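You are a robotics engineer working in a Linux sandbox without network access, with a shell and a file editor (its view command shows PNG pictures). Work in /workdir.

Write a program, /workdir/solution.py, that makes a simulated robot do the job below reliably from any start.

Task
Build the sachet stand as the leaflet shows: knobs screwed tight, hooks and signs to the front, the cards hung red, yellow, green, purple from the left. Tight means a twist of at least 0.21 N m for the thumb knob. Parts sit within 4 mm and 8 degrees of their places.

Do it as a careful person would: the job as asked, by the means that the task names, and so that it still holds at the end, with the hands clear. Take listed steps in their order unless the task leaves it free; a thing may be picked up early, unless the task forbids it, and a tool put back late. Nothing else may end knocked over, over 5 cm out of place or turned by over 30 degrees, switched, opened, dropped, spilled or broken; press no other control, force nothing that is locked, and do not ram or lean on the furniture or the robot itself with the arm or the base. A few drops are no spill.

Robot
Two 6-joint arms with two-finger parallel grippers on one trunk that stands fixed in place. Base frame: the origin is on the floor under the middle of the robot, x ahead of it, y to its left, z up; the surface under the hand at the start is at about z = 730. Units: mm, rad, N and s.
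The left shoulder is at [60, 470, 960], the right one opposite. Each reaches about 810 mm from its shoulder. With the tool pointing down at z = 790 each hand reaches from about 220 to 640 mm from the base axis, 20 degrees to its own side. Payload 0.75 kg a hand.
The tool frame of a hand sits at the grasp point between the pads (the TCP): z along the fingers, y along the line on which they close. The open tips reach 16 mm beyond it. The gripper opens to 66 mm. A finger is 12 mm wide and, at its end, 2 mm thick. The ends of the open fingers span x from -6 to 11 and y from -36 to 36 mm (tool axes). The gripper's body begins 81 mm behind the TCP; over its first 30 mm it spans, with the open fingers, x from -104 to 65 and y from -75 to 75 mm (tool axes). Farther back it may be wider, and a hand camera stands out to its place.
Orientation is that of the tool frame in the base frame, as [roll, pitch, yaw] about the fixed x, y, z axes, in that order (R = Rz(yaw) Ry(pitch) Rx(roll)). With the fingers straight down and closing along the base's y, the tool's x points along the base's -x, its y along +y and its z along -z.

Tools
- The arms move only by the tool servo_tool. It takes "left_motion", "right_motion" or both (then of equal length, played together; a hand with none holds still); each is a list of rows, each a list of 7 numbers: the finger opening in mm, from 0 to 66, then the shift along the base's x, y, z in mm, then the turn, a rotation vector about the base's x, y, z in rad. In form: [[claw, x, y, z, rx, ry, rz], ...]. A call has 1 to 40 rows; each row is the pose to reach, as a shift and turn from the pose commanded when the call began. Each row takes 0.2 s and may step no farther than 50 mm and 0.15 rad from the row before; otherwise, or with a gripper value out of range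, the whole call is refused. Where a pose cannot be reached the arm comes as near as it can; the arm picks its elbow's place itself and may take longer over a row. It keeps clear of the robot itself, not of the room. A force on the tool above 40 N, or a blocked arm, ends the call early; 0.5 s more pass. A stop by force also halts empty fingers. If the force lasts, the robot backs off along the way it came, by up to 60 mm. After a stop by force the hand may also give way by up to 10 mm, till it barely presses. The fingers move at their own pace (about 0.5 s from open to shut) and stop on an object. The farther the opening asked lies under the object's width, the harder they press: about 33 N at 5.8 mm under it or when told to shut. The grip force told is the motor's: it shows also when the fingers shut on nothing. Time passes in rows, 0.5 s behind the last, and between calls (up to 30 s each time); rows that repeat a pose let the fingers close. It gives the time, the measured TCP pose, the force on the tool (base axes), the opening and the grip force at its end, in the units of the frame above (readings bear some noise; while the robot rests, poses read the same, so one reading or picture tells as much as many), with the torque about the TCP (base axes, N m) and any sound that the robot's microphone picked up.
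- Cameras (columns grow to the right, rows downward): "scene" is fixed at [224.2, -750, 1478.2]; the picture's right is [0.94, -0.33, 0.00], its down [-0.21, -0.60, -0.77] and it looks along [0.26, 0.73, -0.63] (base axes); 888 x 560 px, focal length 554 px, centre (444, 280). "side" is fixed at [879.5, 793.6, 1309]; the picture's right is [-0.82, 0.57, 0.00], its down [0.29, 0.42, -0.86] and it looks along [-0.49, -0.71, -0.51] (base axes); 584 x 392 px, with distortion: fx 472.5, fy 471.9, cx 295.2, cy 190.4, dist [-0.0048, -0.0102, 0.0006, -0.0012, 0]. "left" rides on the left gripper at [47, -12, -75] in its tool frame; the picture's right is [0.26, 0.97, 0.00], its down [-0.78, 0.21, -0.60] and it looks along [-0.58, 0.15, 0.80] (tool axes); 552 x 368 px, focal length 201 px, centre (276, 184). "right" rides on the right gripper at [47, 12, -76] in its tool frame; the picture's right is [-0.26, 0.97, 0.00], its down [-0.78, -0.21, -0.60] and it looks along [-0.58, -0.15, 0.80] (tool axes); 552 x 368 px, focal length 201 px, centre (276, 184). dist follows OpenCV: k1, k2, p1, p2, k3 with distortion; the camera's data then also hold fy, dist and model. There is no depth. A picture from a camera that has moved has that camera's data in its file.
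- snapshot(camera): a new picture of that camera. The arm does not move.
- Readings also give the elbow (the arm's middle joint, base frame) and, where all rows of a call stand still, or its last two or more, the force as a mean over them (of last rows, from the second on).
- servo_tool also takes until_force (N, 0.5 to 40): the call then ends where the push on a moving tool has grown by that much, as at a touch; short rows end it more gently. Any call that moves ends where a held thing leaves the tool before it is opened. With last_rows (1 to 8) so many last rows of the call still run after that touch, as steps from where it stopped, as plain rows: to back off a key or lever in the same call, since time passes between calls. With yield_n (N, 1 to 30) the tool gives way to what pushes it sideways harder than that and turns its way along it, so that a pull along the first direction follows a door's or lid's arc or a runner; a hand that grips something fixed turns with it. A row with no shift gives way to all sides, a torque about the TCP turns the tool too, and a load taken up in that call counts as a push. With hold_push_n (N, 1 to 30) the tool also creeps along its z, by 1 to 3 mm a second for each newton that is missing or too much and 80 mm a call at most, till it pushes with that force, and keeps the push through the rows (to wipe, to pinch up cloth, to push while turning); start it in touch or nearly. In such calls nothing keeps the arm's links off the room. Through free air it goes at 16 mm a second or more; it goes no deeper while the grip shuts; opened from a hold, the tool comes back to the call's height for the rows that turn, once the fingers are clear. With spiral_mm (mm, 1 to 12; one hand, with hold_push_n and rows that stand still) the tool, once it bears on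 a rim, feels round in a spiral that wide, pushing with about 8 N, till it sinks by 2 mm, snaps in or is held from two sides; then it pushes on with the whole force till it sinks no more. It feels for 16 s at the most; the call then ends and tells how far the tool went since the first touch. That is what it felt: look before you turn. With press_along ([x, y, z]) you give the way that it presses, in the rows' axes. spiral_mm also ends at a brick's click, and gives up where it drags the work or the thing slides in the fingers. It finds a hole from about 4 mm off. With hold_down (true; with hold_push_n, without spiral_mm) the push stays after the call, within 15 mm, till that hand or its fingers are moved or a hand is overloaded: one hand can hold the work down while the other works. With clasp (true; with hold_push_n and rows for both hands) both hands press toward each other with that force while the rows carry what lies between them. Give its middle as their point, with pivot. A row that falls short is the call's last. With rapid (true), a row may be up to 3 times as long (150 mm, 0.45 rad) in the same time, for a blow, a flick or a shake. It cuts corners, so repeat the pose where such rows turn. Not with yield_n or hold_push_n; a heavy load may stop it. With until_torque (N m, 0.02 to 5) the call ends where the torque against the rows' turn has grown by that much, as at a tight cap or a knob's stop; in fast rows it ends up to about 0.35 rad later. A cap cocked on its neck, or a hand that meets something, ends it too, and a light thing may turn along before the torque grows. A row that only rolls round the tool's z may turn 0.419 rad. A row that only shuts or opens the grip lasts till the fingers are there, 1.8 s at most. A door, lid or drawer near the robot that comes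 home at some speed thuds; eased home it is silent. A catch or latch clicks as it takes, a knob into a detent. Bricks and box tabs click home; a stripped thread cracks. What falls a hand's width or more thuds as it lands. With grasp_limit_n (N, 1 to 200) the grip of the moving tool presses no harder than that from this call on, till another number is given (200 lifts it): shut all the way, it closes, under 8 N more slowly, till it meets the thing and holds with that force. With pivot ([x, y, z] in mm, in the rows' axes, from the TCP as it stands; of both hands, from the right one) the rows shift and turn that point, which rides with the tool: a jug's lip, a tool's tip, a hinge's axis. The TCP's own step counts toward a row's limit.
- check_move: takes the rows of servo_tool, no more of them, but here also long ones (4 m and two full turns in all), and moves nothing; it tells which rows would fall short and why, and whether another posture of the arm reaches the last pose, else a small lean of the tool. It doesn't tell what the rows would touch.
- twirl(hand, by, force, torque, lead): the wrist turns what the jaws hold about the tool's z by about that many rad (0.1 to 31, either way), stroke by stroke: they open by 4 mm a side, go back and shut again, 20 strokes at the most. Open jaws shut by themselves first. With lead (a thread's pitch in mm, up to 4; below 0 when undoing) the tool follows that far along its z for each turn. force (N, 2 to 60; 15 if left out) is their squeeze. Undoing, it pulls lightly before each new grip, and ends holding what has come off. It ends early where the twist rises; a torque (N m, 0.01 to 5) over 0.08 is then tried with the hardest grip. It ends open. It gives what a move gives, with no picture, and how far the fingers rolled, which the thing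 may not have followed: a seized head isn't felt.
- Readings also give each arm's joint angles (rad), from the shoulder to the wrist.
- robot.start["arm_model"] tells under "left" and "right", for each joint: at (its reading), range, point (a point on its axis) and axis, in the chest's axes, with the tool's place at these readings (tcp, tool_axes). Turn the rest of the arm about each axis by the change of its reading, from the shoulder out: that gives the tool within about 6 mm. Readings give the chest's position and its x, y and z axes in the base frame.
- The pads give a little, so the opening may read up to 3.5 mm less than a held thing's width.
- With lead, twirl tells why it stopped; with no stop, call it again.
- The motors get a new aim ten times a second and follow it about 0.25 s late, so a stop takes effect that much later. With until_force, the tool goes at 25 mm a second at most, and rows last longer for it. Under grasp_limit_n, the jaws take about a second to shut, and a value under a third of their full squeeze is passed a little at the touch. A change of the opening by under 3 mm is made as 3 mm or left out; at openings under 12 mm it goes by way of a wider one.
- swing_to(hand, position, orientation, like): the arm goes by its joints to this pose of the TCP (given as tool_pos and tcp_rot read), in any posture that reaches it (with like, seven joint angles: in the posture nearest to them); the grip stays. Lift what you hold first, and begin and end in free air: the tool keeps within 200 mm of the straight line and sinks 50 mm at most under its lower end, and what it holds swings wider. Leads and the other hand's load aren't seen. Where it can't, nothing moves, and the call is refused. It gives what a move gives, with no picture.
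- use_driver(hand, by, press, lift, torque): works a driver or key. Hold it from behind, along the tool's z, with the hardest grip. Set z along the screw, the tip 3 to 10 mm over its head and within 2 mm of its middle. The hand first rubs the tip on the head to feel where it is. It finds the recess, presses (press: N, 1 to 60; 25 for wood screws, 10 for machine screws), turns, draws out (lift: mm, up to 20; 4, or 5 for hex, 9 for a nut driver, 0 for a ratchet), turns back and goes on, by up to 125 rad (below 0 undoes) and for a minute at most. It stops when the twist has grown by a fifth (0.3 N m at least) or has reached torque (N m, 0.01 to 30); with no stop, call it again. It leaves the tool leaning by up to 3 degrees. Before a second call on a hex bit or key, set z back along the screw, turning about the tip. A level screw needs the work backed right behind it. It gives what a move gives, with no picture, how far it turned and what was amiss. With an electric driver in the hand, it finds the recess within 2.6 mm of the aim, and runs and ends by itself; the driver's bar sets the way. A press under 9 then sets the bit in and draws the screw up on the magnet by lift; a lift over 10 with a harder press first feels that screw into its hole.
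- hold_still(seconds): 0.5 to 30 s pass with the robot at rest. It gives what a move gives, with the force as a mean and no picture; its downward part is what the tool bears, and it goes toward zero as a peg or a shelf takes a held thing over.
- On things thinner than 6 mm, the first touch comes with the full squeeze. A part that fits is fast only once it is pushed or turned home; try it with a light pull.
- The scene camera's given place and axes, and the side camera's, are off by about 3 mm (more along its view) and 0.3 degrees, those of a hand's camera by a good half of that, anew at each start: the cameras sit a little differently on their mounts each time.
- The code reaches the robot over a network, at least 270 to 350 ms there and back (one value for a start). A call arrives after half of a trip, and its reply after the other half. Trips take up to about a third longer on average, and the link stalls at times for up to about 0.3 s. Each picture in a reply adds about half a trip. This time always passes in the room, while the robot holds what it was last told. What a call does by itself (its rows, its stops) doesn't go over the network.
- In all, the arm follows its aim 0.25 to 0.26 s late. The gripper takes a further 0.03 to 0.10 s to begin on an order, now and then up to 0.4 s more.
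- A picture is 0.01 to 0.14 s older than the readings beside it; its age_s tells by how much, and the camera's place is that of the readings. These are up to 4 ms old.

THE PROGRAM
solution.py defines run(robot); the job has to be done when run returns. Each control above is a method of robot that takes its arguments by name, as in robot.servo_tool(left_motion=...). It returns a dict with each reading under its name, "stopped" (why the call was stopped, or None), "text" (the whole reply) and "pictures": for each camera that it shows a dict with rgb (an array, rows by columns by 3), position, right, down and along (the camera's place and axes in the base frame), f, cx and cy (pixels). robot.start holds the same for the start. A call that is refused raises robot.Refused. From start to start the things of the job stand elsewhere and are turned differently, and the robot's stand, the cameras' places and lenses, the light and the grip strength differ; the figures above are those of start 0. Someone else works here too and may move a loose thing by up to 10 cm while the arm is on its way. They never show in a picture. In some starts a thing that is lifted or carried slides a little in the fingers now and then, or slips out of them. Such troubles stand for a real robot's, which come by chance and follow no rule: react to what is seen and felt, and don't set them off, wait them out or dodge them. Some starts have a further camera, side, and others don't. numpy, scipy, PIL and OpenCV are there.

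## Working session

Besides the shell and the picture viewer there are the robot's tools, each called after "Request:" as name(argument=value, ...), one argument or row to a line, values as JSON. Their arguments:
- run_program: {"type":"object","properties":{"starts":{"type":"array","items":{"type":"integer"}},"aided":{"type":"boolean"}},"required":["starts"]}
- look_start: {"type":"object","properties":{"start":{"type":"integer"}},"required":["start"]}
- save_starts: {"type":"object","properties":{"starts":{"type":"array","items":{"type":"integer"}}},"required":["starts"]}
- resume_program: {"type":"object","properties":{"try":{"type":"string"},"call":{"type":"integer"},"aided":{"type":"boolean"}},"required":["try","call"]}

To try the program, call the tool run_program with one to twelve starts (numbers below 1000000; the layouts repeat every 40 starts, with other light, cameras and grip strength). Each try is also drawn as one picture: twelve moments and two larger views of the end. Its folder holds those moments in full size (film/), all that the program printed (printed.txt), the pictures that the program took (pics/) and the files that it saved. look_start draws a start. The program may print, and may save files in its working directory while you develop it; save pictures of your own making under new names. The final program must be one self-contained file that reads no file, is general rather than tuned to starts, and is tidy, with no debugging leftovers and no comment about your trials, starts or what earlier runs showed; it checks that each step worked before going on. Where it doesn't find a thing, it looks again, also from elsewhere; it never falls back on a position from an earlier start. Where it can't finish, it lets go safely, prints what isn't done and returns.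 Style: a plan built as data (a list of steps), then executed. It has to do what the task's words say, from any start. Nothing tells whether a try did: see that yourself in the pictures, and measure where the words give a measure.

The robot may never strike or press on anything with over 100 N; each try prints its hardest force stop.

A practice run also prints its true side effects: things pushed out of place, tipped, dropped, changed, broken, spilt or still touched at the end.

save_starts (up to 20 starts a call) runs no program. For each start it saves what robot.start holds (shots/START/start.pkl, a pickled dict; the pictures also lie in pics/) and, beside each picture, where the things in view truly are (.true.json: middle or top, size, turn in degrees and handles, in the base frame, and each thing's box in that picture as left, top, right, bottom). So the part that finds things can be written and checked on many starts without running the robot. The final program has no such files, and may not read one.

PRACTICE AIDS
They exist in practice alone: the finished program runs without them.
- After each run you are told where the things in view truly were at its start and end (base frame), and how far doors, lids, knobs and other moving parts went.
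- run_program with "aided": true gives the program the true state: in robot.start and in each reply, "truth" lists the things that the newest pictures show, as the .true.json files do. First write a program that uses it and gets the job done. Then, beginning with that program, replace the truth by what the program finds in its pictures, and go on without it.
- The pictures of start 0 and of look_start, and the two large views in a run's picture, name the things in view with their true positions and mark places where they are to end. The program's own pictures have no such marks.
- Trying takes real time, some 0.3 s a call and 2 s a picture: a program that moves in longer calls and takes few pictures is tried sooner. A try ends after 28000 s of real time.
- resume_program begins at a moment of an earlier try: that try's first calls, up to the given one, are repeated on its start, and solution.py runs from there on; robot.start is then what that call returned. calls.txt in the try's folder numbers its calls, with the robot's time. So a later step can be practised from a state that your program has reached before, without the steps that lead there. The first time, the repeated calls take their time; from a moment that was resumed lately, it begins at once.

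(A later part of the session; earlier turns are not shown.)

```bash
cd /workdir; cat src/a_maths.py src/c_shape.py src/e_picture.py src/f_estimate.py
```

```text
"""Builds the sachet stand with both arms, guided by the hand cameras."""
from dataclasses import dataclass, field

import cv2
import numpy as np
from scipy.spatial.transform import Rotation

rad, deg, norm = np.radians, np.degrees, np.linalg.norm
X, Y, Z = np.eye(3)
HANDS = ("left", "right")
OTHER = {"left": "right", "right": "left"}
TABLE = 730.0


# ---------------------------------------------------------------- rigid motions

def pose(p=(0, 0, 0), R=None):
    T = np.eye(4)
    T[:3, 3] = p
    if R is not None:
        T[:3, :3] = R
    return T


def skew(w):
    return np.array([[0, -w[2], w[1]], [w[2], 0, -w[0]], [-w[1], w[0], 0.0]])


def turn(w):
    angle = norm(w)
    if angle < 1e-12:
        return np.eye(3)
    K = skew(np.asarray(w) / angle)
    return np.eye(3) + np.sin(angle) * K + (1 - np.cos(angle)) * K @ K


def Rx(a):
    c, s = np.cos(a), np.sin(a)
    return np.array([[1, 0, 0], [0, c, -s], [0, s, c]])


def Ry(a):
    c, s = np.cos(a), np.sin(a)
    return np.array([[c, 0, s], [0, 1, 0], [-s, 0, c]])


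def Rz(a):
    c, s = np.cos(a), np.sin(a)
    return np.array([[c, -s, 0], [s, c, 0], [0, 0, 1]])


def rotvec(R):
    return Rotation.from_matrix(R).as_rotvec()


def inv(T):
    return pose(-T[:3, :3].T @ T[:3, 3], T[:3, :3].T)


def apply(T, points):
    return np.asarray(points, float) @ T[:3, :3].T + T[:3, 3]


def adjoint(T):
    A = np.zeros((6, 6))
    A[:3, :3] = A[3:, 3:] = T[:3, :3]
    A[:3, 3:] = skew(T[:3, 3]) @ T[:3, :3]
    return A


def unit(v):
    return np.asarray(v, float) / (norm(v, axis=-1, keepdims=True) + 1e-12)


def wrap(a):
    return (a + np.pi) % (2 * np.pi) - np.pi


def yaw_of(T):
    return np.arctan2(T[1, 0], T[0, 0])


def flat(x, y, z, yaw):
    return pose((x, y, z), Rz(yaw))


def shifted(T, d):
    return pose(T[:3, 3] + d, T[:3, :3])


def difference(A, B):
    """The shift and the turn, in base axes, that take pose A to pose B."""
    return B[:3, 3] - A[:3, 3], rotvec(B[:3, :3] @ A[:3, :3].T)


def angle_between(a, b):
    return deg(np.arccos(np.clip(unit(a) @ unit(b), -1, 1)))


# ---------------------------------------------------------------- shapes

MATERIALS = ("any", "blue", "wood", "dark", "white", "red", "yellow", "green", "purple", "orange")


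class Shape:
    """A rigid thing: convex solids, which hide what lies behind them, and edges to look for."""

    def __init__(self):
        self.solids, self.corners, self.parts = [], [], []
        self.cache = None

    def edge(self, a, b, face1, face2, material, radius=0.0, weight=1.0):
        """The faces are given as vectors from the edge across them; a radius makes it a rod's outline."""
        a, b = np.asarray(a, float), np.asarray(b, float)
        length = norm(b - a)
        trim = min(0.7, length / 8) if length > 4 else 0.0
        count = max(1, round(length - 2 * trim))
        along = trim + (np.arange(count) + 0.5) / count * (length - 2 * trim)
        points = a + np.outer(along / length, b - a)
        rest = np.r_[(b - a) / length, face1, face2, MATERIALS.index(material), radius, weight, len(self.parts)]
        self.parts.append(np.hstack([points, np.tile(rest, (count, 1))]))
        return self

    def prism(self, outline, low, high, material, T=np.eye(4), weight=1.0, skip=""):
        """A convex, anticlockwise outline drawn out along z; skip names edges to leave out: b(ottom), t(op), s(ide)."""
        outline = np.asarray(outline, float)
        count, middle, R = len(outline), outline.mean(0), T[:3, :3]
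        rise = R[:, 2] * (high - low)
        bottom = apply(T, np.c_[outline, np.full(count, low)])
        normals, offsets = [R[:, 2], -R[:, 2]], [R[:, 2] @ (bottom[0] + rise), -R[:, 2] @ bottom[0]]
        for i in range(count):
            a, b = bottom[i], bottom[(i + 1) % count]
            out = unit(np.cross(b - a, R[:, 2]))
            normals.append(out)
            offsets.append(out @ a)
            across = 2 * out * (out @ (apply(T, np.r_[middle, low]) - a))
            if material and "b" not in skip:
                self.edge(a, b, rise, across, material, weight=weight)
            if material and "t" not in skip:
                self.edge(a + rise, b + rise, -rise, across, material, weight=weight)
            if material and "s" not in skip:
                self.edge(a, a + rise, b - a, bottom[i - 1] - a, material, weight=weight)
        self.solids.append((np.array(normals), np.array(offsets)))
        self.corners.append(np.vstack([bottom, bottom + rise]))
        return self

    def box(self, middle, size, material, **options):
        (x, y, z), (w, d, h) = middle, np.asarray(size) / 2
        return self.prism(rectangle(x, y, 2 * w, 2 * d), z - h, z + h, material, **options)

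    def loop(self, outline, z, material, T=np.eye(4), inside=True, weight=1.0):
        """The rim of a hole or of a printed patch; the material lies inside it or around it."""
        points = apply(T, np.c_[outline, np.full(len(outline), z)])
        for a, b in zip(points, np.roll(points, -1, 0)):
            across = unit(np.cross(T[:3, 2], b - a))
            across = across * (across @ (points.mean(0) - a)) * (2 if inside else -2)
            self.edge(a, b, across, across, material, weight=weight)
        return self

    def rod(self, a, b, radius, material="any", weight=1.0, solid=True):
        for side in (radius, -radius):
            self.edge(a, b, np.zeros(3), np.zeros(3), material, side, weight)
        if solid:
            axis = unit(np.subtract(b, a))
            side = unit(np.cross(axis, X if abs(axis[0]) < 0.9 else Y))
            T = pose(a, np.c_[side, np.cross(axis, side), axis])
            self.prism(ring(0, 0, radius, 6), 0, norm(np.subtract(b, a)), None, T)
        return self

    @property
    def samples(self):
        if self.cache is None:
            self.cache = np.vstack(self.parts)
        return self.cache


def rectangle(x, y, width, depth):
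    return np.array([[-1, -1], [1, -1], [1, 1], [-1, 1]]) * [width / 2, depth / 2] + [x, y]


def ring(x, y, radius, count=16, phase=0.0):
    a = phase + np.arange(count) * 2 * np.pi / count
    return np.c_[x + radius * np.cos(a), y + radius * np.sin(a)]


def hidden(eye, points, solids, skin=0.25):
    """Which points the solids hide from the eye; all in one frame."""
    out = np.zeros(len(points), bool)
    rays = points - eye
    for normals, offsets in solids:
        gap = offsets - skin - normals @ eye
        rate = rays @ normals.T
        t = gap / np.where(np.abs(rate) < 1e-9, 1e-9, rate)
        enter = np.where(rate < 0, t, 0).max(1)
        leave = np.where(rate >= 0, t, 1).min(1)
        out |= enter < leave
    return out


# ---------------------------------------------------------------- pictures

DIRECTIONS = 12


def ramp(x, low, high):
    return np.clip((x - low) / (high - low), 0, 1)


def grey_level(rgb):
    """The colour that the neutral, well lit parts of a picture have."""
    pixels = cv2.blur(rgb, (5, 5))[::3, ::3].reshape(-1, 3).astype(float) + 1
    bright = pixels.mean(1)
    pixels = pixels[(bright > np.percentile(bright, 55)) & (bright < np.percentile(bright, 96))]
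    cast = np.zeros(2)
    for limit in (0.22, 0.12, 0.08):
        tint = np.log(pixels[:, [0, 2]] / pixels[:, [1]])
        near = norm(tint - cast, axis=1) < limit
        if near.sum() > 50:
            cast = np.median(tint[near], 0)
    return np.exp([cast[0], 0, cast[1]]) * np.percentile(pixels[:, 1], 70)


class Picture:
    """One picture, with its colours told apart and its edges at hand."""

    def __init__(self, name, data, grey):
        self.name, self.f = name, data["f"]
        self.centre = np.array([data["cx"], data["cy"]]) - 0.5
        rgb = np.ascontiguousarray(data["rgb"][..., :3])
        if "dist" in data:
            given = np.array([[data["f"], 0, self.centre[0]], [0, data.get("fy", self.f), self.centre[1]], [0, 0, 1]])
            plain = np.array([[self.f, 0, self.centre[0]], [0, self.f, self.centre[1]], [0, 0, 1]])
            rgb = cv2.undistort(rgb, given, np.array(data["dist"], float), None, plain)
        self.rgb = rgb
        self.size = np.array(rgb.shape[1::-1])
        self.colour = (rgb / grey).astype(np.float32)
        self.tone = cv2.GaussianBlur((self.colour + 0.12) ** 0.6, (0, 0), 0.6)
        self.blocked = np.zeros(rgb.shape[:2], np.uint8)
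        self.maps, self.distances, self.edges = {}, {}, None
        grain = np.abs(self.tone[2:, 2:] - self.tone[:-2, 2:])[::3, ::3]
        self.noise = max(float(np.percentile(norm(grain, axis=2), 45)), 0.006)

    def project(self, points):
        """Points in the camera's frame to pixels."""
        return points[..., :2] / np.maximum(points[..., 2:], 1.0) * self.f + self.centre

    def rays(self, pixels):
        pixels = np.asarray(pixels, float)
        return np.concatenate([(pixels - self.centre) / self.f, np.ones_like(pixels[..., :1])], -1)

    def material(self, name):
        """How much each pixel looks like that material, from 0 to 1."""
        if name not in self.maps:
            if "tints" not in self.maps:
                soft = np.log(cv2.GaussianBlur(self.colour, (0, 0), 0.9) + 0.05)
                light = cv2.GaussianBlur(self.colour.max(2), (0, 0), 0.7)
                self.maps["tints"] = soft[..., 0] - soft[..., 1], soft[..., 2] - soft[..., 1], light
            r, b, light = self.maps["tints"]
            self.maps[name] = {
                "any": lambda: np.ones_like(r),
                "blue": lambda: ramp(b - r, 0.2, 0.4) * ramp(-r, 0.03, 0.12) * ramp(b, 0.03, 0.12),
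                "wood": lambda: ramp(r - b, 0.2, 0.36) * ramp(r, 0.02, 0.08) * ramp(-r, -0.5, -0.38)
                * ramp(-b, 0.05, 0.15) * ramp(b, -0.95, -0.7),
                "dark": lambda: ramp(-light, -0.68, -0.48) * ramp(-np.abs(r - b), -0.55, -0.3),
                "white": lambda: ramp(light, 0.6, 0.95) * ramp(-np.abs(r - b), -0.3, -0.15),
                "red": lambda: ramp(r, 0.42, 0.62) * ramp(b, -0.5, -0.3) * ramp(-b, -0.45, -0.25),
                "yellow": lambda: ramp(-b, 0.65, 0.9) * ramp(-r, -0.45, -0.32) * ramp(r, -0.2, -0.08),
                "green": lambda: ramp(-r, 0.25, 0.45) * ramp(-b, 0.12, 0.3),
                "purple": lambda: ramp(r, 0.12, 0.28) * ramp(b, 0.25, 0.5),
                "orange": lambda: ramp(r, 0.3, 0.45) * ramp(-b, 0.45, 0.7),
            }[name]().astype(np.float32)
        return self.maps[name]

    def edge_distance(self, material, direction):
        """The distance to the nearest edge that has the material on the side of that direction."""
        if self.edges is None:
            soft = cv2.GaussianBlur(self.tone, (0, 0), 0.7)
            gx, gy = (cv2.Sobel(soft, cv2.CV_32F, *order, scale=1000 / 4) for order in ((1, 0), (0, 1)))
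            level = 1000 * (0.022 + 1.1 * self.noise)
            rows, cols = np.nonzero(cv2.Canny(gx.astype(np.int16), gy.astype(np.int16), 0.6 * level, level, L2gradient=True))
            gx, gy = gx[rows, cols], gy[rows, cols]
            self.edges = rows, cols, 0.5 * np.arctan2(2 * (gx * gy).sum(1), (gx * gx - gy * gy).sum(1))
        key = material, direction % (DIRECTIONS // 2) if material == "any" else direction
        if key not in self.distances:
            rows, cols, angles = self.edges
            a = direction * 2 * np.pi / DIRECTIONS
            keep = (np.abs(np.cos(angles - a)) > 0.9) & (self.blocked[rows, cols] == 0)
            pixels, step = np.c_[cols, rows][keep], np.array([np.cos(a), np.sin(a)])
            if material != "any" and len(pixels):
                near = self.material(material)
                pixels = pixels[np.maximum(sample(near, pixels + 1.5 * step), sample(near, pixels + 3 * step)) > 0.4]
            free = np.ones(self.blocked.shape, np.uint8)
            free[pixels[:, 1], pixels[:, 0]] = 0
            self.distances[key] = np.minimum(cv2.distanceTransform(free, cv2.DIST_L2, 3) * 4, 255).astype(np.uint8)
        return self.distances[key]


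def sample(image, pixels):
    """The image at these (column, row) places, interpolated."""
    pixels = np.asarray(pixels, np.float32)
    count = pixels[..., 0].size
    padded = np.zeros((-(-count // 1000) * 1000 or 1000, 2), np.float32)
    padded[:count] = pixels.reshape(-1, 2)
    values = cv2.remap(image, padded.reshape(-1, 1000, 2), None, cv2.INTER_LINEAR, borderMode=cv2.BORDER_REPLICATE)
    return values.reshape(len(padded), -1)[:count].reshape(pixels.shape[:-1] + image.shape[2:])


# ---------------------------------------------------------------- the estimate of where everything is

def spread(shift, tilt, lift=None, spin=None):
    """Standard deviations of a pose (mm and degrees): along and about x and y, then along and about z."""
    lift, spin = shift if lift is None else lift, tilt if spin is None else spin
    return np.array([shift, shift, lift, rad(tilt), rad(tilt), rad(spin)])


@dataclass
class Frame:
    parent: str
    columns: slice
    base: np.ndarray
    shape: Shape = None
    shown: bool = True


@dataclass
class Sighting:
    """The edge samples of one thing that a picture can show."""
    name: str
    points: np.ndarray
    tangents: np.ndarray
    sides: np.ndarray
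    outline: np.ndarray
    materials: np.ndarray
    weights: np.ndarray
    edges: np.ndarray


@dataclass
class Fit:
    """What a picture says: the correction, what remains unsure, and the share of each thing's edges that was found."""
    step: np.ndarray = None
    shrink: np.ndarray = None
    surprise: float = 0.0
    support: dict = field(default_factory=dict)
    counts: dict = field(default_factory=dict)

    @property
    def share(self):
        return sum(self.support[n] * c for n, c in self.counts.items()) / max(1, sum(self.counts.values()))


class Estimate:
    """A tree of frames with one joint covariance, corrected by fitting the things' edges to pictures."""

    def __init__(self):
        self.frames, self.arms = {}, {}
        self.P = np.zeros((0, 0))
        self.random = np.random.default_rng(0)

    def grow(self, sigma):
        n = len(self.P)
        self.P = np.pad(self.P, (0, len(sigma)))
        self.P[n:, n:] = np.diag(np.square(sigma))
        return slice(n, n + len(sigma))

    def put(self, name, parent, base, sigma, shape=None):
        """Sets a frame down afresh, forgetting what was known about it."""
        if name not in self.frames:
            self.frames[name] = Frame(parent, self.grow(sigma), base.copy(), shape)
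            return
        frame = self.frames[name]
        frame.parent, frame.base, frame.shape, frame.shown = parent, base.copy(), shape or frame.shape, True
        self.P[frame.columns] = self.P[:, frame.columns] = 0
        self.loosen(name, sigma)

    def loosen(self, name, sigma, about=np.eye(4)):
        """Adds doubt about a frame, given in the axes of another pose in that frame."""
        c, A = self.frames[name].columns, adjoint(about)
        self.P[c, c] += A @ np.diag(np.square(sigma)) @ A.T

    def pose(self, name, step=None):
        if name is None:
            return np.eye(4)
        if name in self.arms:
            return self.arms[name].true_pose(step)
        frame = self.frames[name]
        T = self.pose(frame.parent, step) @ frame.base
        return T if step is None else T @ pose(step[frame.columns][:3], turn(step[frame.columns][3:]))

    def relative(self, name, to):
        return inv(self.pose(to)) @ self.pose(name)

    def twists(self, name):
        """How each unknown moves a frame, as twists in the base frame."""
        S = np.zeros((6, len(self.P)))
        while name is not None:
            if name in self.arms:
                S[:, self.arms[name].columns] = self.arms[name].twists()
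                break
            S[:, self.frames[name].columns] = adjoint(self.pose(name))
            name = self.frames[name].parent
        return S

    def doubt(self, name, to, at=(0, 0, 0)):
        """The covariance of a frame's point and turn against another frame, in base axes."""
        A = adjoint(pose(-apply(self.pose(name), at))) @ (self.twists(name) - self.twists(to))
        return A @ self.P @ A.T

    def attach(self, name, parent):
        """From now on the frame rides on another parent."""
        frame = self.frames[name]
        A = np.eye(len(self.P))
        A[frame.columns] = adjoint(inv(self.pose(name))) @ (self.twists(name) - self.twists(parent))
        frame.base, frame.parent = self.relative(name, parent), parent
        self.P = A @ self.P @ A.T

    def accept(self, fit):
        for frame in self.frames.values():
            frame.base = frame.base @ pose(fit.step[frame.columns][:3], turn(fit.step[frame.columns][3:]))
        for arm in self.arms.values():
            arm.errors += fit.step[arm.columns]
        self.P = self.P - fit.shrink
        self.P = (self.P + self.P.T) / 2

    def observe(self, A, misfit, sigma):
        """Takes in a direct measurement: A times the unknowns equals the misfit."""
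        gain = self.P @ A.T @ np.linalg.inv(A @ self.P @ A.T + np.diag(np.square(sigma)))
        self.accept(Fit(gain @ misfit, gain @ A @ self.P))

    def sighting(self, picture, name, step=None, spacing=3.0):
        eye = self.pose(picture.name, step)
        T = inv(eye) @ self.pose(name, step)
        S = self.frames[name].shape.samples
        points, tangents = apply(T, S[:, :3]), S[:, 3:6] @ T[:3, :3].T
        bulge = unit(np.cross(tangents, points)) * S[:, 13:14]
        points = points + bulge
        pixels = picture.project(points)
        along = picture.project(points + tangents) - pixels
        normals = unit(along[:, ::-1] * [1, -1])
        widths = [((picture.project(points + 0.02 * (S[:, k:k + 3] @ T[:3, :3].T - 2 * bulge)) - pixels) * normals).sum(1) * 50
                  for k in (6, 9)]
        narrow, wide = np.sort(np.abs(widths), 0)
        outline = (widths[0] * widths[1] > 0) | (narrow < 0.3)
        keep = np.diff(np.floor(np.cumsum(np.minimum(norm(along, axis=1) / spacing, 1))), prepend=0) > 0
        keep &= (points[:, 2] > 12) & np.all((pixels > 4) & (pixels < picture.size - 5), 1)
        keep &= np.where(outline, wide > 1.0, narrow > 3.0)
        index = np.flatnonzero(keep)
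        cells = np.round(pixels[index]).astype(int)
        index = index[picture.blocked[cells[:, 1], cells[:, 0]] == 0]
        for other, frame in self.frames.items():
            if frame.shape and frame.shown and frame.shape.solids and len(index):
                back = inv(self.pose(other, step)) @ eye
                index = index[~hidden(back[:3, 3], apply(back, points[index]), frame.shape.solids)]
        return Sighting(name, apply(inv(T), points[index]), S[index, 3:6], np.sign(widths[0] + widths[1])[index],
                        outline[index], S[index, 12].astype(int), S[index, 14], S[index, 15].astype(int))

    def project(self, picture, sightings, step, moves):
        """Pixels, inward normals, depths and the pixels' derivatives for all samples."""
        eye, out = inv(self.pose(picture.name, step)), []
        for s in sightings:
            T = eye @ self.pose(s.name, step)
            p = apply(T, s.points)
            pixels = picture.project(p)
            normals = unit((picture.project(p + s.tangents @ T[:3, :3].T) - pixels)[:, ::-1] * [1, -1]) * s.sides[:, None]
            move = moves[s.name]
            dp = move[:3] + np.cross(move[3:].T, p[:, None, :]).transpose(0, 2, 1)
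            depth = np.maximum(p[:, 2], 5)[:, None, None]
            out.append((pixels, normals, depth.ravel(), picture.f / depth * (dp[:, :2] - p[:, :2, None] / depth * dp[:, 2:])))
        return [np.concatenate(column) for column in zip(*out)]

    def fit(self, picture, names, effort=1.0):
        """Searches the picture, as widely as the doubt asks, for the things' edges. Changes nothing."""
        sightings = [s for s in (self.sighting(picture, n) for n in names) if len(s.points)]
        if sum(len(s.points) for s in sightings) < 8:
            return Fit(np.zeros(len(self.P)), 0 * self.P, 0.0, dict.fromkeys(names, 0.0), dict.fromkeys(names, 0))
        own, back = self.twists(picture.name), adjoint(inv(self.pose(picture.name)))
        A = {n: back @ (self.twists(n) - own) for n in names}
        stack = np.vstack([a * np.repeat([1, 100], 3)[:, None] for a in A.values()])
        values, vectors = np.linalg.eigh(stack @ self.P @ stack.T)
        gain = self.P @ stack.T @ (vectors[:, values > 1e-4] / np.sqrt(values[values > 1e-4]))
        moves = {n: a @ gain for n, a in A.items()}
        guesses = self.search(picture, sightings, gain, moves, effort)
        fits = [self.refine(picture, names, gain, moves, z) for z in guesses]
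        return max(fits, key=lambda f: f.share - 0.002 * f.surprise ** 2)

    def search(self, picture, sightings, gain, moves, effort):
        """A coarse search by distance to like edges; gives the best few distinct guesses."""
        size = gain.shape[1]
        pixels, normals, _, J = self.project(picture, sightings, None, moves)
        materials = np.concatenate([s.materials for s in sightings])
        weights = np.concatenate([s.weights * np.where(s.outline, 1, 0.4) for s in sightings])
        some = self.random.permutation(len(pixels))[:260]
        pixels, normals, J, materials, weights = (a[some] for a in (pixels, normals, J, materials, weights))
        across = np.einsum("ni,nik->nk", normals, J)
        values, axes = np.linalg.eigh(across.T @ across / len(some))
        reach = np.sqrt(np.maximum(values, 0))
        if size == 0 or reach.max() < 0.8:
            return [np.zeros(size)]
        axes, reach = axes[:, reach > 0.25], reach[reach > 0.25]
        bins = np.round(np.arctan2(normals[:, 1], normals[:, 0]) * DIRECTIONS / (2 * np.pi)).astype(int) % DIRECTIONS
        keys, layer = np.unique(np.c_[materials, bins], axis=0, return_inverse=True)
        layers = np.stack([picture.edge_distance(MATERIALS[m], b) for m, b in keys])
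        layers = np.pad(np.where(picture.blocked > 0, 254, np.minimum(layers, 250)), ((0, 0), (1, 1), (1, 1)), constant_values=254)
        (width, height), layer = picture.size + 2, layer.ravel()
        slopes = (J @ axes).astype(np.float32)

        def score(zs, scale):
            z = zs.astype(np.float32)
            u = np.clip(pixels[:, 0] + 1.5 + z @ slopes[:, 0].T, 0, width - 1).astype(np.int32)
            v = np.clip(pixels[:, 1] + 1.5 + z @ slopes[:, 1].T, 0, height - 1).astype(np.int32)
            table = np.exp(-0.5 * (np.arange(256) / 4 / scale) ** 2).astype(np.float32)
            table[254] = 0.25
            return table[layers.ravel()[(layer * height + v) * width + u]] @ weights / weights.sum() - 0.004 * (zs ** 2).sum(1)

        def leaders(zs, scores, apart, most):
            chosen, order = [], np.argsort(-scores)[:400]
            while len(order) and len(chosen) < most:
                chosen.append(order[0])
                order = order[norm((zs[order] - zs[order[0]]) * reach, axis=1) > apart]
            return zs[chosen], scores[chosen]

        scale = float(np.clip(norm(reach) / 3.5, 1.5, 9))
        count = int(effort * np.clip(150 * np.prod(np.maximum(1.6 * reach / scale, 1)), 300, 5000))
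        zs = np.vstack([np.zeros(len(reach)), 1.35 * self.random.standard_normal((count, len(reach)))])
        zs, scores = leaders(zs, score(zs, scale), scale, 24)
        while True:
            for shrink in (0.9, 0.5):
                jumps = self.random.standard_normal((len(zs), 36, len(reach))) * np.minimum(shrink * scale / reach, 0.7)
                jumps[:, 0] = 0
                tries = zs[:, None] + jumps
                scores = score(tries.reshape(-1, len(reach)), scale).reshape(len(zs), -1)
                zs, scores = tries[np.arange(len(zs)), scores.argmax(1)], scores.max(1)
            if scale <= 1.5:
                break
            zs, scores = leaders(zs, scores, 0.7 * scale, max(8, len(zs) * 2 // 3))
            scale = max(1.5, scale * 0.62)
        zs, scores = leaders(zs, scores, 2.0, 3)
        return [axes @ z for z, s in zip(zs, scores) if s > scores[0] - 0.08]

    @staticmethod
    def match(picture, pixels, normals, materials, scale):
        """For each sample, the offset along its normal to the likeliest edge, and how clear that edge is."""
        span = int(2 * min(2.5 * scale, 8)) + 3
        offsets = np.arange(-span - 2, span + 3) / 2
        line = pixels[:, None] + offsets[:, None] * normals[:, None]
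        sideways = (normals[:, ::-1] * [1, -1])[:, None]
        tones = sum(sample(picture.tone, line + k * sideways) for k in (-2.2, -0.75, 0.75, 2.2)) / 4
        strength = norm(tones[:, 3:-1] - tones[:, 1:-3], axis=2) + norm(tones[:, 4:] - tones[:, :-4], axis=2) / 2
        offsets, line = offsets[2:-2], line[:, 2:-2]
        likeness = np.ones_like(strength)
        for m in set(materials) - {0}:
            rows = materials == m
            near = picture.material(MATERIALS[m])
            likeness[rows] = np.maximum(*(sample(near, line[rows] + k * normals[rows, None]) for k in (1.5, 3.0)))
        before, peak, after = strength[:, :-2], strength[:, 1:-1], strength[:, 2:]
        clear = ramp(peak, 0.008 + 0.55 * picture.noise, 0.03 + 1.6 * picture.noise) * (0.3 + 0.7 * likeness[:, 1:-1])
        clear *= (peak >= before) & (peak > after)
        merit = clear * np.sqrt(peak) * np.exp(-0.5 * (offsets[1:-1] / (1.3 * scale)) ** 2)
        best = np.arange(len(pixels)), merit.argmax(1)
        curve = np.minimum(before[best] - 2 * peak[best] + after[best], -1e-9)
        return offsets[1:-1][best[1]] + np.clip(0.25 * (before[best] - after[best]) / curve, -0.25, 0.25), clear[best]

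    def refine(self, picture, names, gain, moves, z):
        """Gauss-Newton on the edges found near the guess."""
        size = len(z)
        sightings = [self.sighting(picture, n, gain @ z) for n in names]
        counts = {s.name: len(s.points) for s in sightings}
        if sum(counts.values()) < 8:
            return Fit(0 * gain @ z, 0 * self.P, 0.0, dict.fromkeys(names, 0.0), counts)
        materials, trust = (np.concatenate([getattr(s, k) for s in sightings]) for k in ("materials", "weights"))
        owner = np.repeat(np.arange(len(names)), list(counts.values()))
        edge = np.unique(owner * 1000 + np.concatenate([s.edges for s in sightings]), return_inverse=True)[1]
        for scale in (2.5, 1.8, 1.3, 1.0, 0.9):
            pixels, normals, depth, J = self.project(picture, sightings, gain @ z, moves)
            offsets, clear = self.match(picture, pixels, normals, materials, scale)
            J = np.einsum("ni,nik->nk", normals, J)
            bias = 0.3 ** 2 + (0.22 * picture.f / depth) ** 2
            width = np.sqrt((0.8 * scale) ** 2 + bias)
            change = np.zeros(size)
            for _ in range(3):
                rest = offsets - J @ change
                good = clear / (1 + (rest / width) ** 2) ** 2
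                w = trust * good / (0.5 ** 2 + 0.5 * bias * np.bincount(edge, good)[edge])
                H = np.eye(size) + (J * w[:, None]).T @ J
                change = np.linalg.solve(H, J.T @ (w * offsets) - z)
            z = z + change
        found = (np.abs(offsets - J @ change) < 1.2 * width) * np.minimum(1.5 * clear, 1)
        support = {n: float(found[owner == i] @ trust[owner == i] / max(trust[owner == i].sum(), 1e-9)) for i, n in enumerate(names)}
        return Fit(gain @ z, gain @ (np.eye(size) - np.linalg.inv(H)) @ gain.T, float(norm(z)), support, counts)
```

```bash
cd /workdir; cat dev/kin.py dev/base.py dev/shapes0.py dev/par.json; cat solution.py
```

```text
import numpy as np, pickle, time
from scipy.spatial.transform import Rotation as Rot
def Rx(a): c,s=np.cos(a),np.sin(a); return np.array([[1,0,0],[0,c,-s],[0,s,c]])
def Ry(a): c,s=np.cos(a),np.sin(a); return np.array([[c,0,s],[0,1,0],[-s,0,c]])
def Rz(a): c,s=np.cos(a),np.sin(a); return np.array([[c,-s,0],[s,c,0],[0,0,1]])
rad=np.radians; deg=np.degrees
def TT(R=None,p=(0,0,0)):
    T=np.eye(4)
    if R is not None: T[:3,:3]=R
    T[:3,3]=p; return T
def inv(T): return TT(T[:3,:3].T,-T[:3,:3].T@T[:3,3])
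def rv(R): return Rot.from_matrix(R).as_rotvec()
def ex(w): return Rot.from_rotvec(w).as_matrix()
def pose(r,h): return TT(Rot.from_euler('xyz',r[h+'_tcp_rot']).as_matrix(),r[h+'_tool_pos'])
def joints(r,h): return np.array(r[h+'_joint angles'])[[0,1,3,4,5,6]]
SG={'left':-1,'right':1}
LO=np.array([-3.054,-1.815,0.035,-3.054,-1.833,-3.054]); HI=np.array([3.054,1.222,3.107,3.054,2.199,3.054])
UP=np.array([59.55,0,300.]); FORE=300.; HAND=199.7
def chain(h,q):
    s=SG[h]; p=np.array([60,-470.*s,960]); out=[]
    R=Rz(s*q[0]); out.append((p,s*R[:,2])); out.append((p,R[:,1]))
    R=R@Ry(q[1]); p=p+R@UP; out.append((p,R[:,1]))
    R=R@Ry(q[2]); p=p+R[:,2]*FORE; out.append((p,s*R[:,2]))
    R=R@Rz(s*q[3]); out.append((p,R[:,1]))
    R=R@Ry(q[4]); out.append((p,s*R[:,2]))
    R=R@Rz(s*q[5]); return TT(R,p+R[:,2]*HAND),out
def fk(h,q): return chain(h,q)[0]
def jac(h,q):
    T,o=chain(h,q)
    return np.array([np.r_[np.cross(a,T[:3,3]-p),a] for p,a in o]).T
def ik(h,T,flip=False):
    s=SG[h]; w=T[:3,3]-T[:3,2]*HAND-[60,-470.*s,960]
    q1=np.arctan2(w[1],w[0]); r=np.hypot(w[0],w[1]); d=np.linalg.norm(w); L=np.linalg.norm(UP); a0=np.arctan2(UP[0],UP[2])
    c=(d*d-L*L-FORE**2)/(2*L*FORE)
    if abs(c)>1: return None
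    e=np.arccos(c); q2=np.arctan2(r,w[2])-np.arctan2(FORE*np.sin(e),L+FORE*np.cos(e))-a0; q3=e+a0
    M=(Rz(q1)@Ry(q2+q3)).T@T[:3,:3]
    g=-1 if flip else 1
    q5=g*np.arccos(np.clip(M[2,2],-1,1)); q4=np.arctan2(g*M[1,2],g*M[0,2]); q6=np.arctan2(g*M[2,1],-g*M[2,0])
    return np.array([s*q1,q2,q3,s*q4,q5,s*q6])
def margin(q): return -9 if q is None else min((q-LO).min(),(HI-q).min())
DOWN=np.diag([-1.,1,-1])
CAM={'left':TT(np.array([[0.26,0.97,0],[-0.78,0.21,-0.6],[-0.58,0.15,0.8]]).T,[47,-12,-75]),'right':TT(np.array([[-0.26,0.97,0],[-0.78,-0.21,-0.6],[-0.58,-0.15,0.8]]).T,[47,12,-76])}
def campose(p): return TT(Rot.from_matrix(np.array([p['right'],p['down'],p['along']]).T).as_matrix(),p['position'])
class Log:
    def __init__(s,robot):
        s.robot=robot; s.r=robot.start; s.log=[('start',{},robot.start)]
        s.cmd={h:pose(s.r,h) for h in SG}; s.g={h:66 for h in SG}
    def call(s,name,**k):
        r=getattr(s.robot,name)(**k)
        if 'left_tool_pos' in r: s.r=r
        s.log.append((name,dict(k,cmd={h:s.cmd[h].copy() for h in SG},state=s.r),r)); return r
    def save(s): pickle.dump(s.log,open('log.pkl','wb'))
    def snap(s,c): return s.call('snapshot',camera=c)
    def rows(s,h,Ts,g=None,**k):
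        if g is not None: s.g[h]=g
        for i in range(0,len(Ts),40):
            C=s.cmd[h]; part=Ts[i:i+40]
            rows=[[float(x) for x in (s.g[h],*(T[:3,3]-C[:3,3]),*rv(T[:3,:3]@C[:3,:3].T))] for T in part]
            s.cmd[h]=part[-1].copy()
            r=s.call('servo_tool',**{h+'_motion':rows},**k)
            if r['stopped'] or 'out of reach' in r['text']: print('!!',r['stopped'],[l for l in r['text'].split('\n') if 'reach' in l])
        return r
    def line(s,h,T,g=None,v=30,hold=0,**k):
        C=s.cmd[h]; d=T[:3,3]-C[:3,3]; w=rv(T[:3,:3]@C[:3,:3].T)
        n=int(max(np.linalg.norm(d)/v,np.linalg.norm(w)/0.12))+1
        return s.rows(h,[TT(ex(w*(i+1)/n)@C[:3,:3],C[:3,3]+d*(i+1)/n) for i in range(n)]+[T]*hold,g,**k)
def tool(p,az=0,tilt=0,roll=0):
    """fingers lean by tilt toward azimuth az; roll about tool z"""
    return TT(Rz(rad(az))@Ry(-rad(tilt))@DOWN@Rz(rad(roll)),p)
def jmove(L,h,T,g=None,hold=0):
    q0=ik(h,L.cmd[h]); q1=ik(h,T)
    assert margin(q1)>0,(h,q1)
    n=2
    while True:
        Ts=[fk(h,q0+(q1-q0)*i/n) for i in range(n+1)]
        if all(np.linalg.norm(a[:3,3]-b[:3,3])<35 and np.linalg.norm(rv(a[:3,:3]@b[:3,:3].T))<0.14 for a,b in zip(Ts,Ts[1:])): break
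        n+=1
    return L.rows(h,Ts[1:]+[T]*hold,g)
import pickle,sys,json,time,glob,os
def _src(*names): return ''.join(open(f'/workdir/src/{n}.py').read() for n in names)
exec(compile(_src('a_maths','c_shape','e_picture','f_estimate'),'core','exec'))
np.set_printoptions(precision=2,suppress=True,linewidth=170)
def campose(p): return pose(p['position'],Rotation.from_matrix(np.array([p['right'],p['down'],p['along']]).T).as_matrix())
def rectify(pic,T,z,x0,x1,y0,y1,k):
    xs,ys=np.meshgrid(np.arange(x0,x1,1/k),np.arange(y1,y0,-1/k)); P=np.dstack([xs,ys,xs*0+z])
    return sample(pic.rgb,pic.project(apply(T,P)))
def truth(n):
    T={}
    for c in ('scene',):
        for t in json.load(open(f'/workdir/shots/{n}/pics/000_{c}.true.json'))['things']: T.setdefault(t['name'],[]).append(t)
    return T
def overlay(E,pic,names,step=None,k=2,gain=1.3):
    im=np.clip(255*(pic.rgb[:,:,::-1]/255.)**(1/gain),0,255).astype('uint8'); im=cv2.resize(im,None,fx=k,fy=k,interpolation=cv2.INTER_CUBIC)
    eye=inv(E.pose(pic.name,step))
    for n in names:
        s=E.sighting(pic,n,step)
        for (u,v),o in zip(pic.project(apply(eye@E.pose(n,step),s.points)),s.outline):
            cv2.circle(im,(int(round(((u+.5)*k-.5)*16)),int(round(((v+.5)*k-.5)*16))),int(8*min(k,1.6)),(0,255,0) if o else (0,255,255),-1,cv2.LINE_AA,4)
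    return im
def grid(ims,cols,out):
    h=max(i.shape[0] for i in ims); w=max(i.shape[1] for i in ims); M=np.zeros((-(-len(ims)//cols)*h,cols*w,3),np.uint8)
    for k,i in enumerate(ims): M[k//cols*h:k//cols*h+i.shape[0],k%cols*w:k%cols*w+i.shape[1]]=i
    cv2.imwrite(out,M)
def label(im,t): cv2.putText(im,t,(3,14),0,0.5,(0,255,255),1); return im
FING=[[(x,y,z) for x,y,z in [(-3,0,16),(10,0,16),(-3,3,16),(10,3,16),(-24,4,-56),(-24,22,-56),(19,4,-40),(20,20,-40),(21,24,-62),(21,4,-62)]],
 [(x,y,z) for x,z in [(18,-40),(27,-46),(31,-52),(31.5,-57),(28,-61),(20,-62)] for y in (4,23)],
 [(x,y,z) for x in (-22,21.5) for y in (4,25) for z in (-58,-78)]]
def fingermask(pic,mount,gap):
    for s in (-1,1):
        for hull in FING:
            P=(np.array(hull,float)+[0,gap/2,0])*[1,s,1]
            px=pic.project(apply(inv(mount),P)); cv2.fillConvexPoly(pic.blocked,cv2.convexHull(np.clip(px,-9e3,9e3).astype(np.int32)),1)
    pic.blocked=cv2.dilate(pic.blocked,np.ones((7,7),np.uint8))
def rpose(r,h): return pose(r[h+'_tool_pos'],Rotation.from_euler('xyz',r[h+'_tcp_rot']).as_matrix())
# parametric shapes for offline calibration
PAR=dict(f_t=6,f_w=304,f_d=124,s_x=132,s_y=35,s_o=33,s_i=21.5,s_c=1.5,h_y=-48,h_w=86,h_d=16,h_t=22,h_sw=71,h_sd=5,
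 b_hx=132,b_hy=0,b_hr=5.5,b_qx1=30,b_qx2=90,b_qy=-5,b_q=7,b_sy=10,b_sw=151,b_sd=5,b_rw=210,b_rh=8,b_rz=0,
 L_w=300,L_d=290,L_x=0,L_y=0,Lp_x=0,Lp_y=0,Lp_w=104,Lp_d=34,Lp_t=40,Lh_x=0,Lh_y=0,Lh_w=170,Lh_d=22,Lh_t=24,
 p_t=200,p_r=4,k_w=15,k_d=15,k_h=16,w_z=8,w_l=55,w_e=68,w_ez=14,w_r=2,w_z2=8,n_r=15,n_l=5,n_c=8,
 c_t=2,c_a=142,c_s=133,c_b=120,c_w=9,R_w=290,R_d=290,R_x=0,R_y=0,Rc_y=125,Rc_w=270,Rc_d=24,Rc_t=45,Rp_w=84,Rp_d=16,Rp_t=20,Rh_w=164)
def mk_foot(p):
    s=Shape().box((0,0,p['f_t']/2),(p['f_w'],p['f_d'],p['f_t']),'blue')
    for x in (-p['s_x'],p['s_x']):
        s.prism(rectangle(x,p['s_y'],p['s_o'],p['s_o']),p['f_t'],50,'blue',skip='b',weight=0.5)
        s.loop(rectangle(x,p['s_y'],p['s_i'],p['s_i']),50,'any',inside=False)
    s.prism(rectangle(0,p['h_y'],p['h_w'],p['h_d']),p['f_t'],p['h_t'],'dark')
    s.loop(rectangle(0,p['h_y'],p['h_sw'],p['h_sd']),p['h_t'],'dark',weight=0.4)
    return s
def mk_bar(p):
    s=Shape().box((0,0,7),(298,34,14),'any')
    for k in (-1,1):
        s.loop(ring(k*p['b_hx'],p['b_hy'],p['b_hr']),14,'white',inside=False)
        for x in (p['b_qx1'],p['b_qx2']): s.loop(rectangle(k*x,p['b_qy'],p['b_q'],p['b_q']),14,'white',inside=False)
    s.loop(rectangle(0,p['b_sy'],p['b_sw'],p['b_sd']),14,'white',inside=False)
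    s.loop(rectangle(0,7+p['b_rz'],p['b_rw'],p['b_rh']),17,'red',pose(R=Rx(np.pi/2)))
    return s
def mk_post(p):
    s=Shape().box((0,0,p['p_t']/2),(20,20,p['p_t']),'any')
    s.rod((0,0,p['p_t']),(0,0,226),p['p_r']).loop(ring(0,0,p['p_r'],10),226,'any')
    return s
def mk_hook(p):
    s=Shape().box((0,0,p['k_h']/2),(p['k_w'],p['k_d'],p['k_h']),'dark')
    s.rod((0,-p['k_d']/2,p['w_z']),(0,-p['w_l'],p['w_z2']),p['w_r']).rod((0,-p['w_l'],p['w_z2']),(0,-p['w_e'],p['w_ez']),p['w_r'])
    s.edge((-1.5,-p['w_e'],p['w_ez']),(1.5,-p['w_e'],p['w_ez']),Y*9,Y*9,'any')
    return s
def mk_knob(p):
    s=Shape().prism(ring(0,0,p['n_r'],8,np.pi/8),p['n_l'],16,'dark').loop(ring(0,0,p['n_c']),16,'red')
    return s
UPR=pose(R=Rx(np.pi/2))
def mk_card(p,c):
    s=Shape().box((0,0,75),(42,p['c_t'],150),c); w=p['c_w']; s.solids=Shape().box((0,0,75),(42,.4,150),None).solids
    s.loop([(-w,p['c_b']),(w,p['c_b']),(w,p['c_s']),(0,p['c_a']),(-w,p['c_s'])],0,c,UPR,inside=False)
    return s
def mk_left(p):
    s=Shape().box((p['L_x'],p['L_y'],4),(p['L_w'],p['L_d'],8),'wood')
    s.prism(rectangle(p['Lp_x'],p['Lp_y'],p['Lp_w'],p['Lp_d']),8,p['Lp_t'],'wood',skip='b',weight=0.4)
    s.prism(rectangle(p['Lh_x'],p['Lh_y'],p['Lh_w'],p['Lh_d']),8,p['Lh_t'],'wood',skip='b',weight=0.3)
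    return s
def mk_right(p):
    s=Shape().box((p['R_x'],p['R_y'],4),(p['R_w'],p['R_d'],8),'wood')
    s.prism(rectangle(0,p['Rc_y'],p['Rc_w'],p['Rc_d']),8,p['Rc_t'],'wood',skip='b',weight=0.4)
    s.prism(rectangle(0,0,p['Rh_w'],p['Rp_d']),8,p['Rp_t'],'wood',skip='b',weight=0.3)
    s.prism(rectangle(0,-90,p['Rp_w'],p['Rp_d']),8,p['Rp_t'],'wood',skip='b',weight=0.3)
    return s
def mk_sign(w,h): return Shape().box((0,0,h/2),(w,4,h),'any')
{"f_t": 6.665517027412058, "f_w": 304, "f_d": 124, "s_x": 135.28125075855533, "s_y": 30.145837143950107, "s_o": 30.833379740984185, "s_i": 19.950027298286724, "s_c": 1.5, "h_y": -46.673606557351825, "h_w": 89.80221283899255, "h_d": 17.256967228536805, "h_t": 18.70557304443562, "h_sw": 70.6562206187552, "h_sd": 4.95667810989707, "b_hx": 134.07984424154608, "b_hy": 0.1928517383726458, "b_hr": 4.63350326157999, "b_qx1": 31.059987250018153, "b_qx2": 92.83701859972913, "b_qy": -7.170528754751732, "b_q": 8.197880642044012, "b_sy": 9.860514217306198, "b_sw": 150.4402239762233, "b_sd": 4.3728901165088185, "b_rw": 219.89620656082715, "b_rh": 6.001450954621004, "b_rz": 0.15394690403179517, "L_w": 260.0279630051834, "L_d": 299.8971794020607, "L_x": 15.15080003183537, "L_y": -110.20340637078458, "Lp_x": -0.2740206129039673, "Lp_y": 0.5080287895177099, "Lp_w": 108.46665757188156, "Lp_d": 38.646568102581426, "Lp_t": 42.794756152528535, "Lh_x": 44.14160139538793, "Lh_y": -155.34890361582015, "Lh_w": 173.89333407336306, "Lh_d": 25.742155825727256, "Lh_t": 22.543025906939835, "p_t": 199.4926339627213, "p_r": 3.745195694698724, "k_w": 13.881303545359055, "k_d": 14.029214982476853, "k_h": 17.64203458800646, "w_z": 9.885843091099522, "w_l": 53.667995496548805, "w_e": 68.31172065947588, "w_ez": 15.445532414526479, "w_r": 0.8038593778617884, "w_z2": 10.31811305862286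, "n_r": 14.833333550942053, "n_l": 4.665481104461085, "n_c": 7.101425955762161, "c_t": 1.464985316632421, "c_a": 140.56023834263553, "c_s": 132.29292298346002, "c_b": 122.18284457059023, "c_w": 8.01837197649559, "R_w": 260.06117073545437, "R_d": 300.4783290959552, "R_x": 0.03409316351788417, "R_y": 19.63394191276216, "Rc_y": 125.00022157523968, "Rc_w": 252.93831734524, "Rc_d": 26.51456842679468, "Rc_t": 37.555654669766966, "Rp_w": 88.4452689258704, "Rp_d": 22.229214986699386, "Rp_t": 21.571207902900444, "Rh_w": 168.57549668196032}import sys; sys.path.insert(0,'/workdir/dev')
from kin import *
np.set_printoptions(precision=2,suppress=True,linewidth=200,formatter={'float':lambda x:'%5.2f'%x})
def run(robot):
    L=Log(robot); h='left'
    T=tool([400,200,900],0,0,0); jmove(L,h,T); q0=ik(h,T)
    def show(t):
        q=ik(h,pose(L.r,h)); qc=ik(h,L.cmd[h]); F=np.r_[L.r[h+'_wrist_force'],np.array(L.r[h+'_torque'])*1000]
        print('%5.1f %-6s'%(L.r['clock'],t),'q',deg(q-q0),'c-q',deg(qc-q),'tau',jac(h,q).T@F/1000)
    show('arr')
    for i in range(3): L.call('hold_still',seconds=3); show('hold')
    for a in list(np.arange(0.5,3.1,0.5))+list(np.arange(2.5,-3.1,-0.5))+list(np.arange(-2.5,0.1,0.5)):
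        L.rows(h,[fk(h,q0+rad(a))]); show('%.1f'%a)
    L.save()
```

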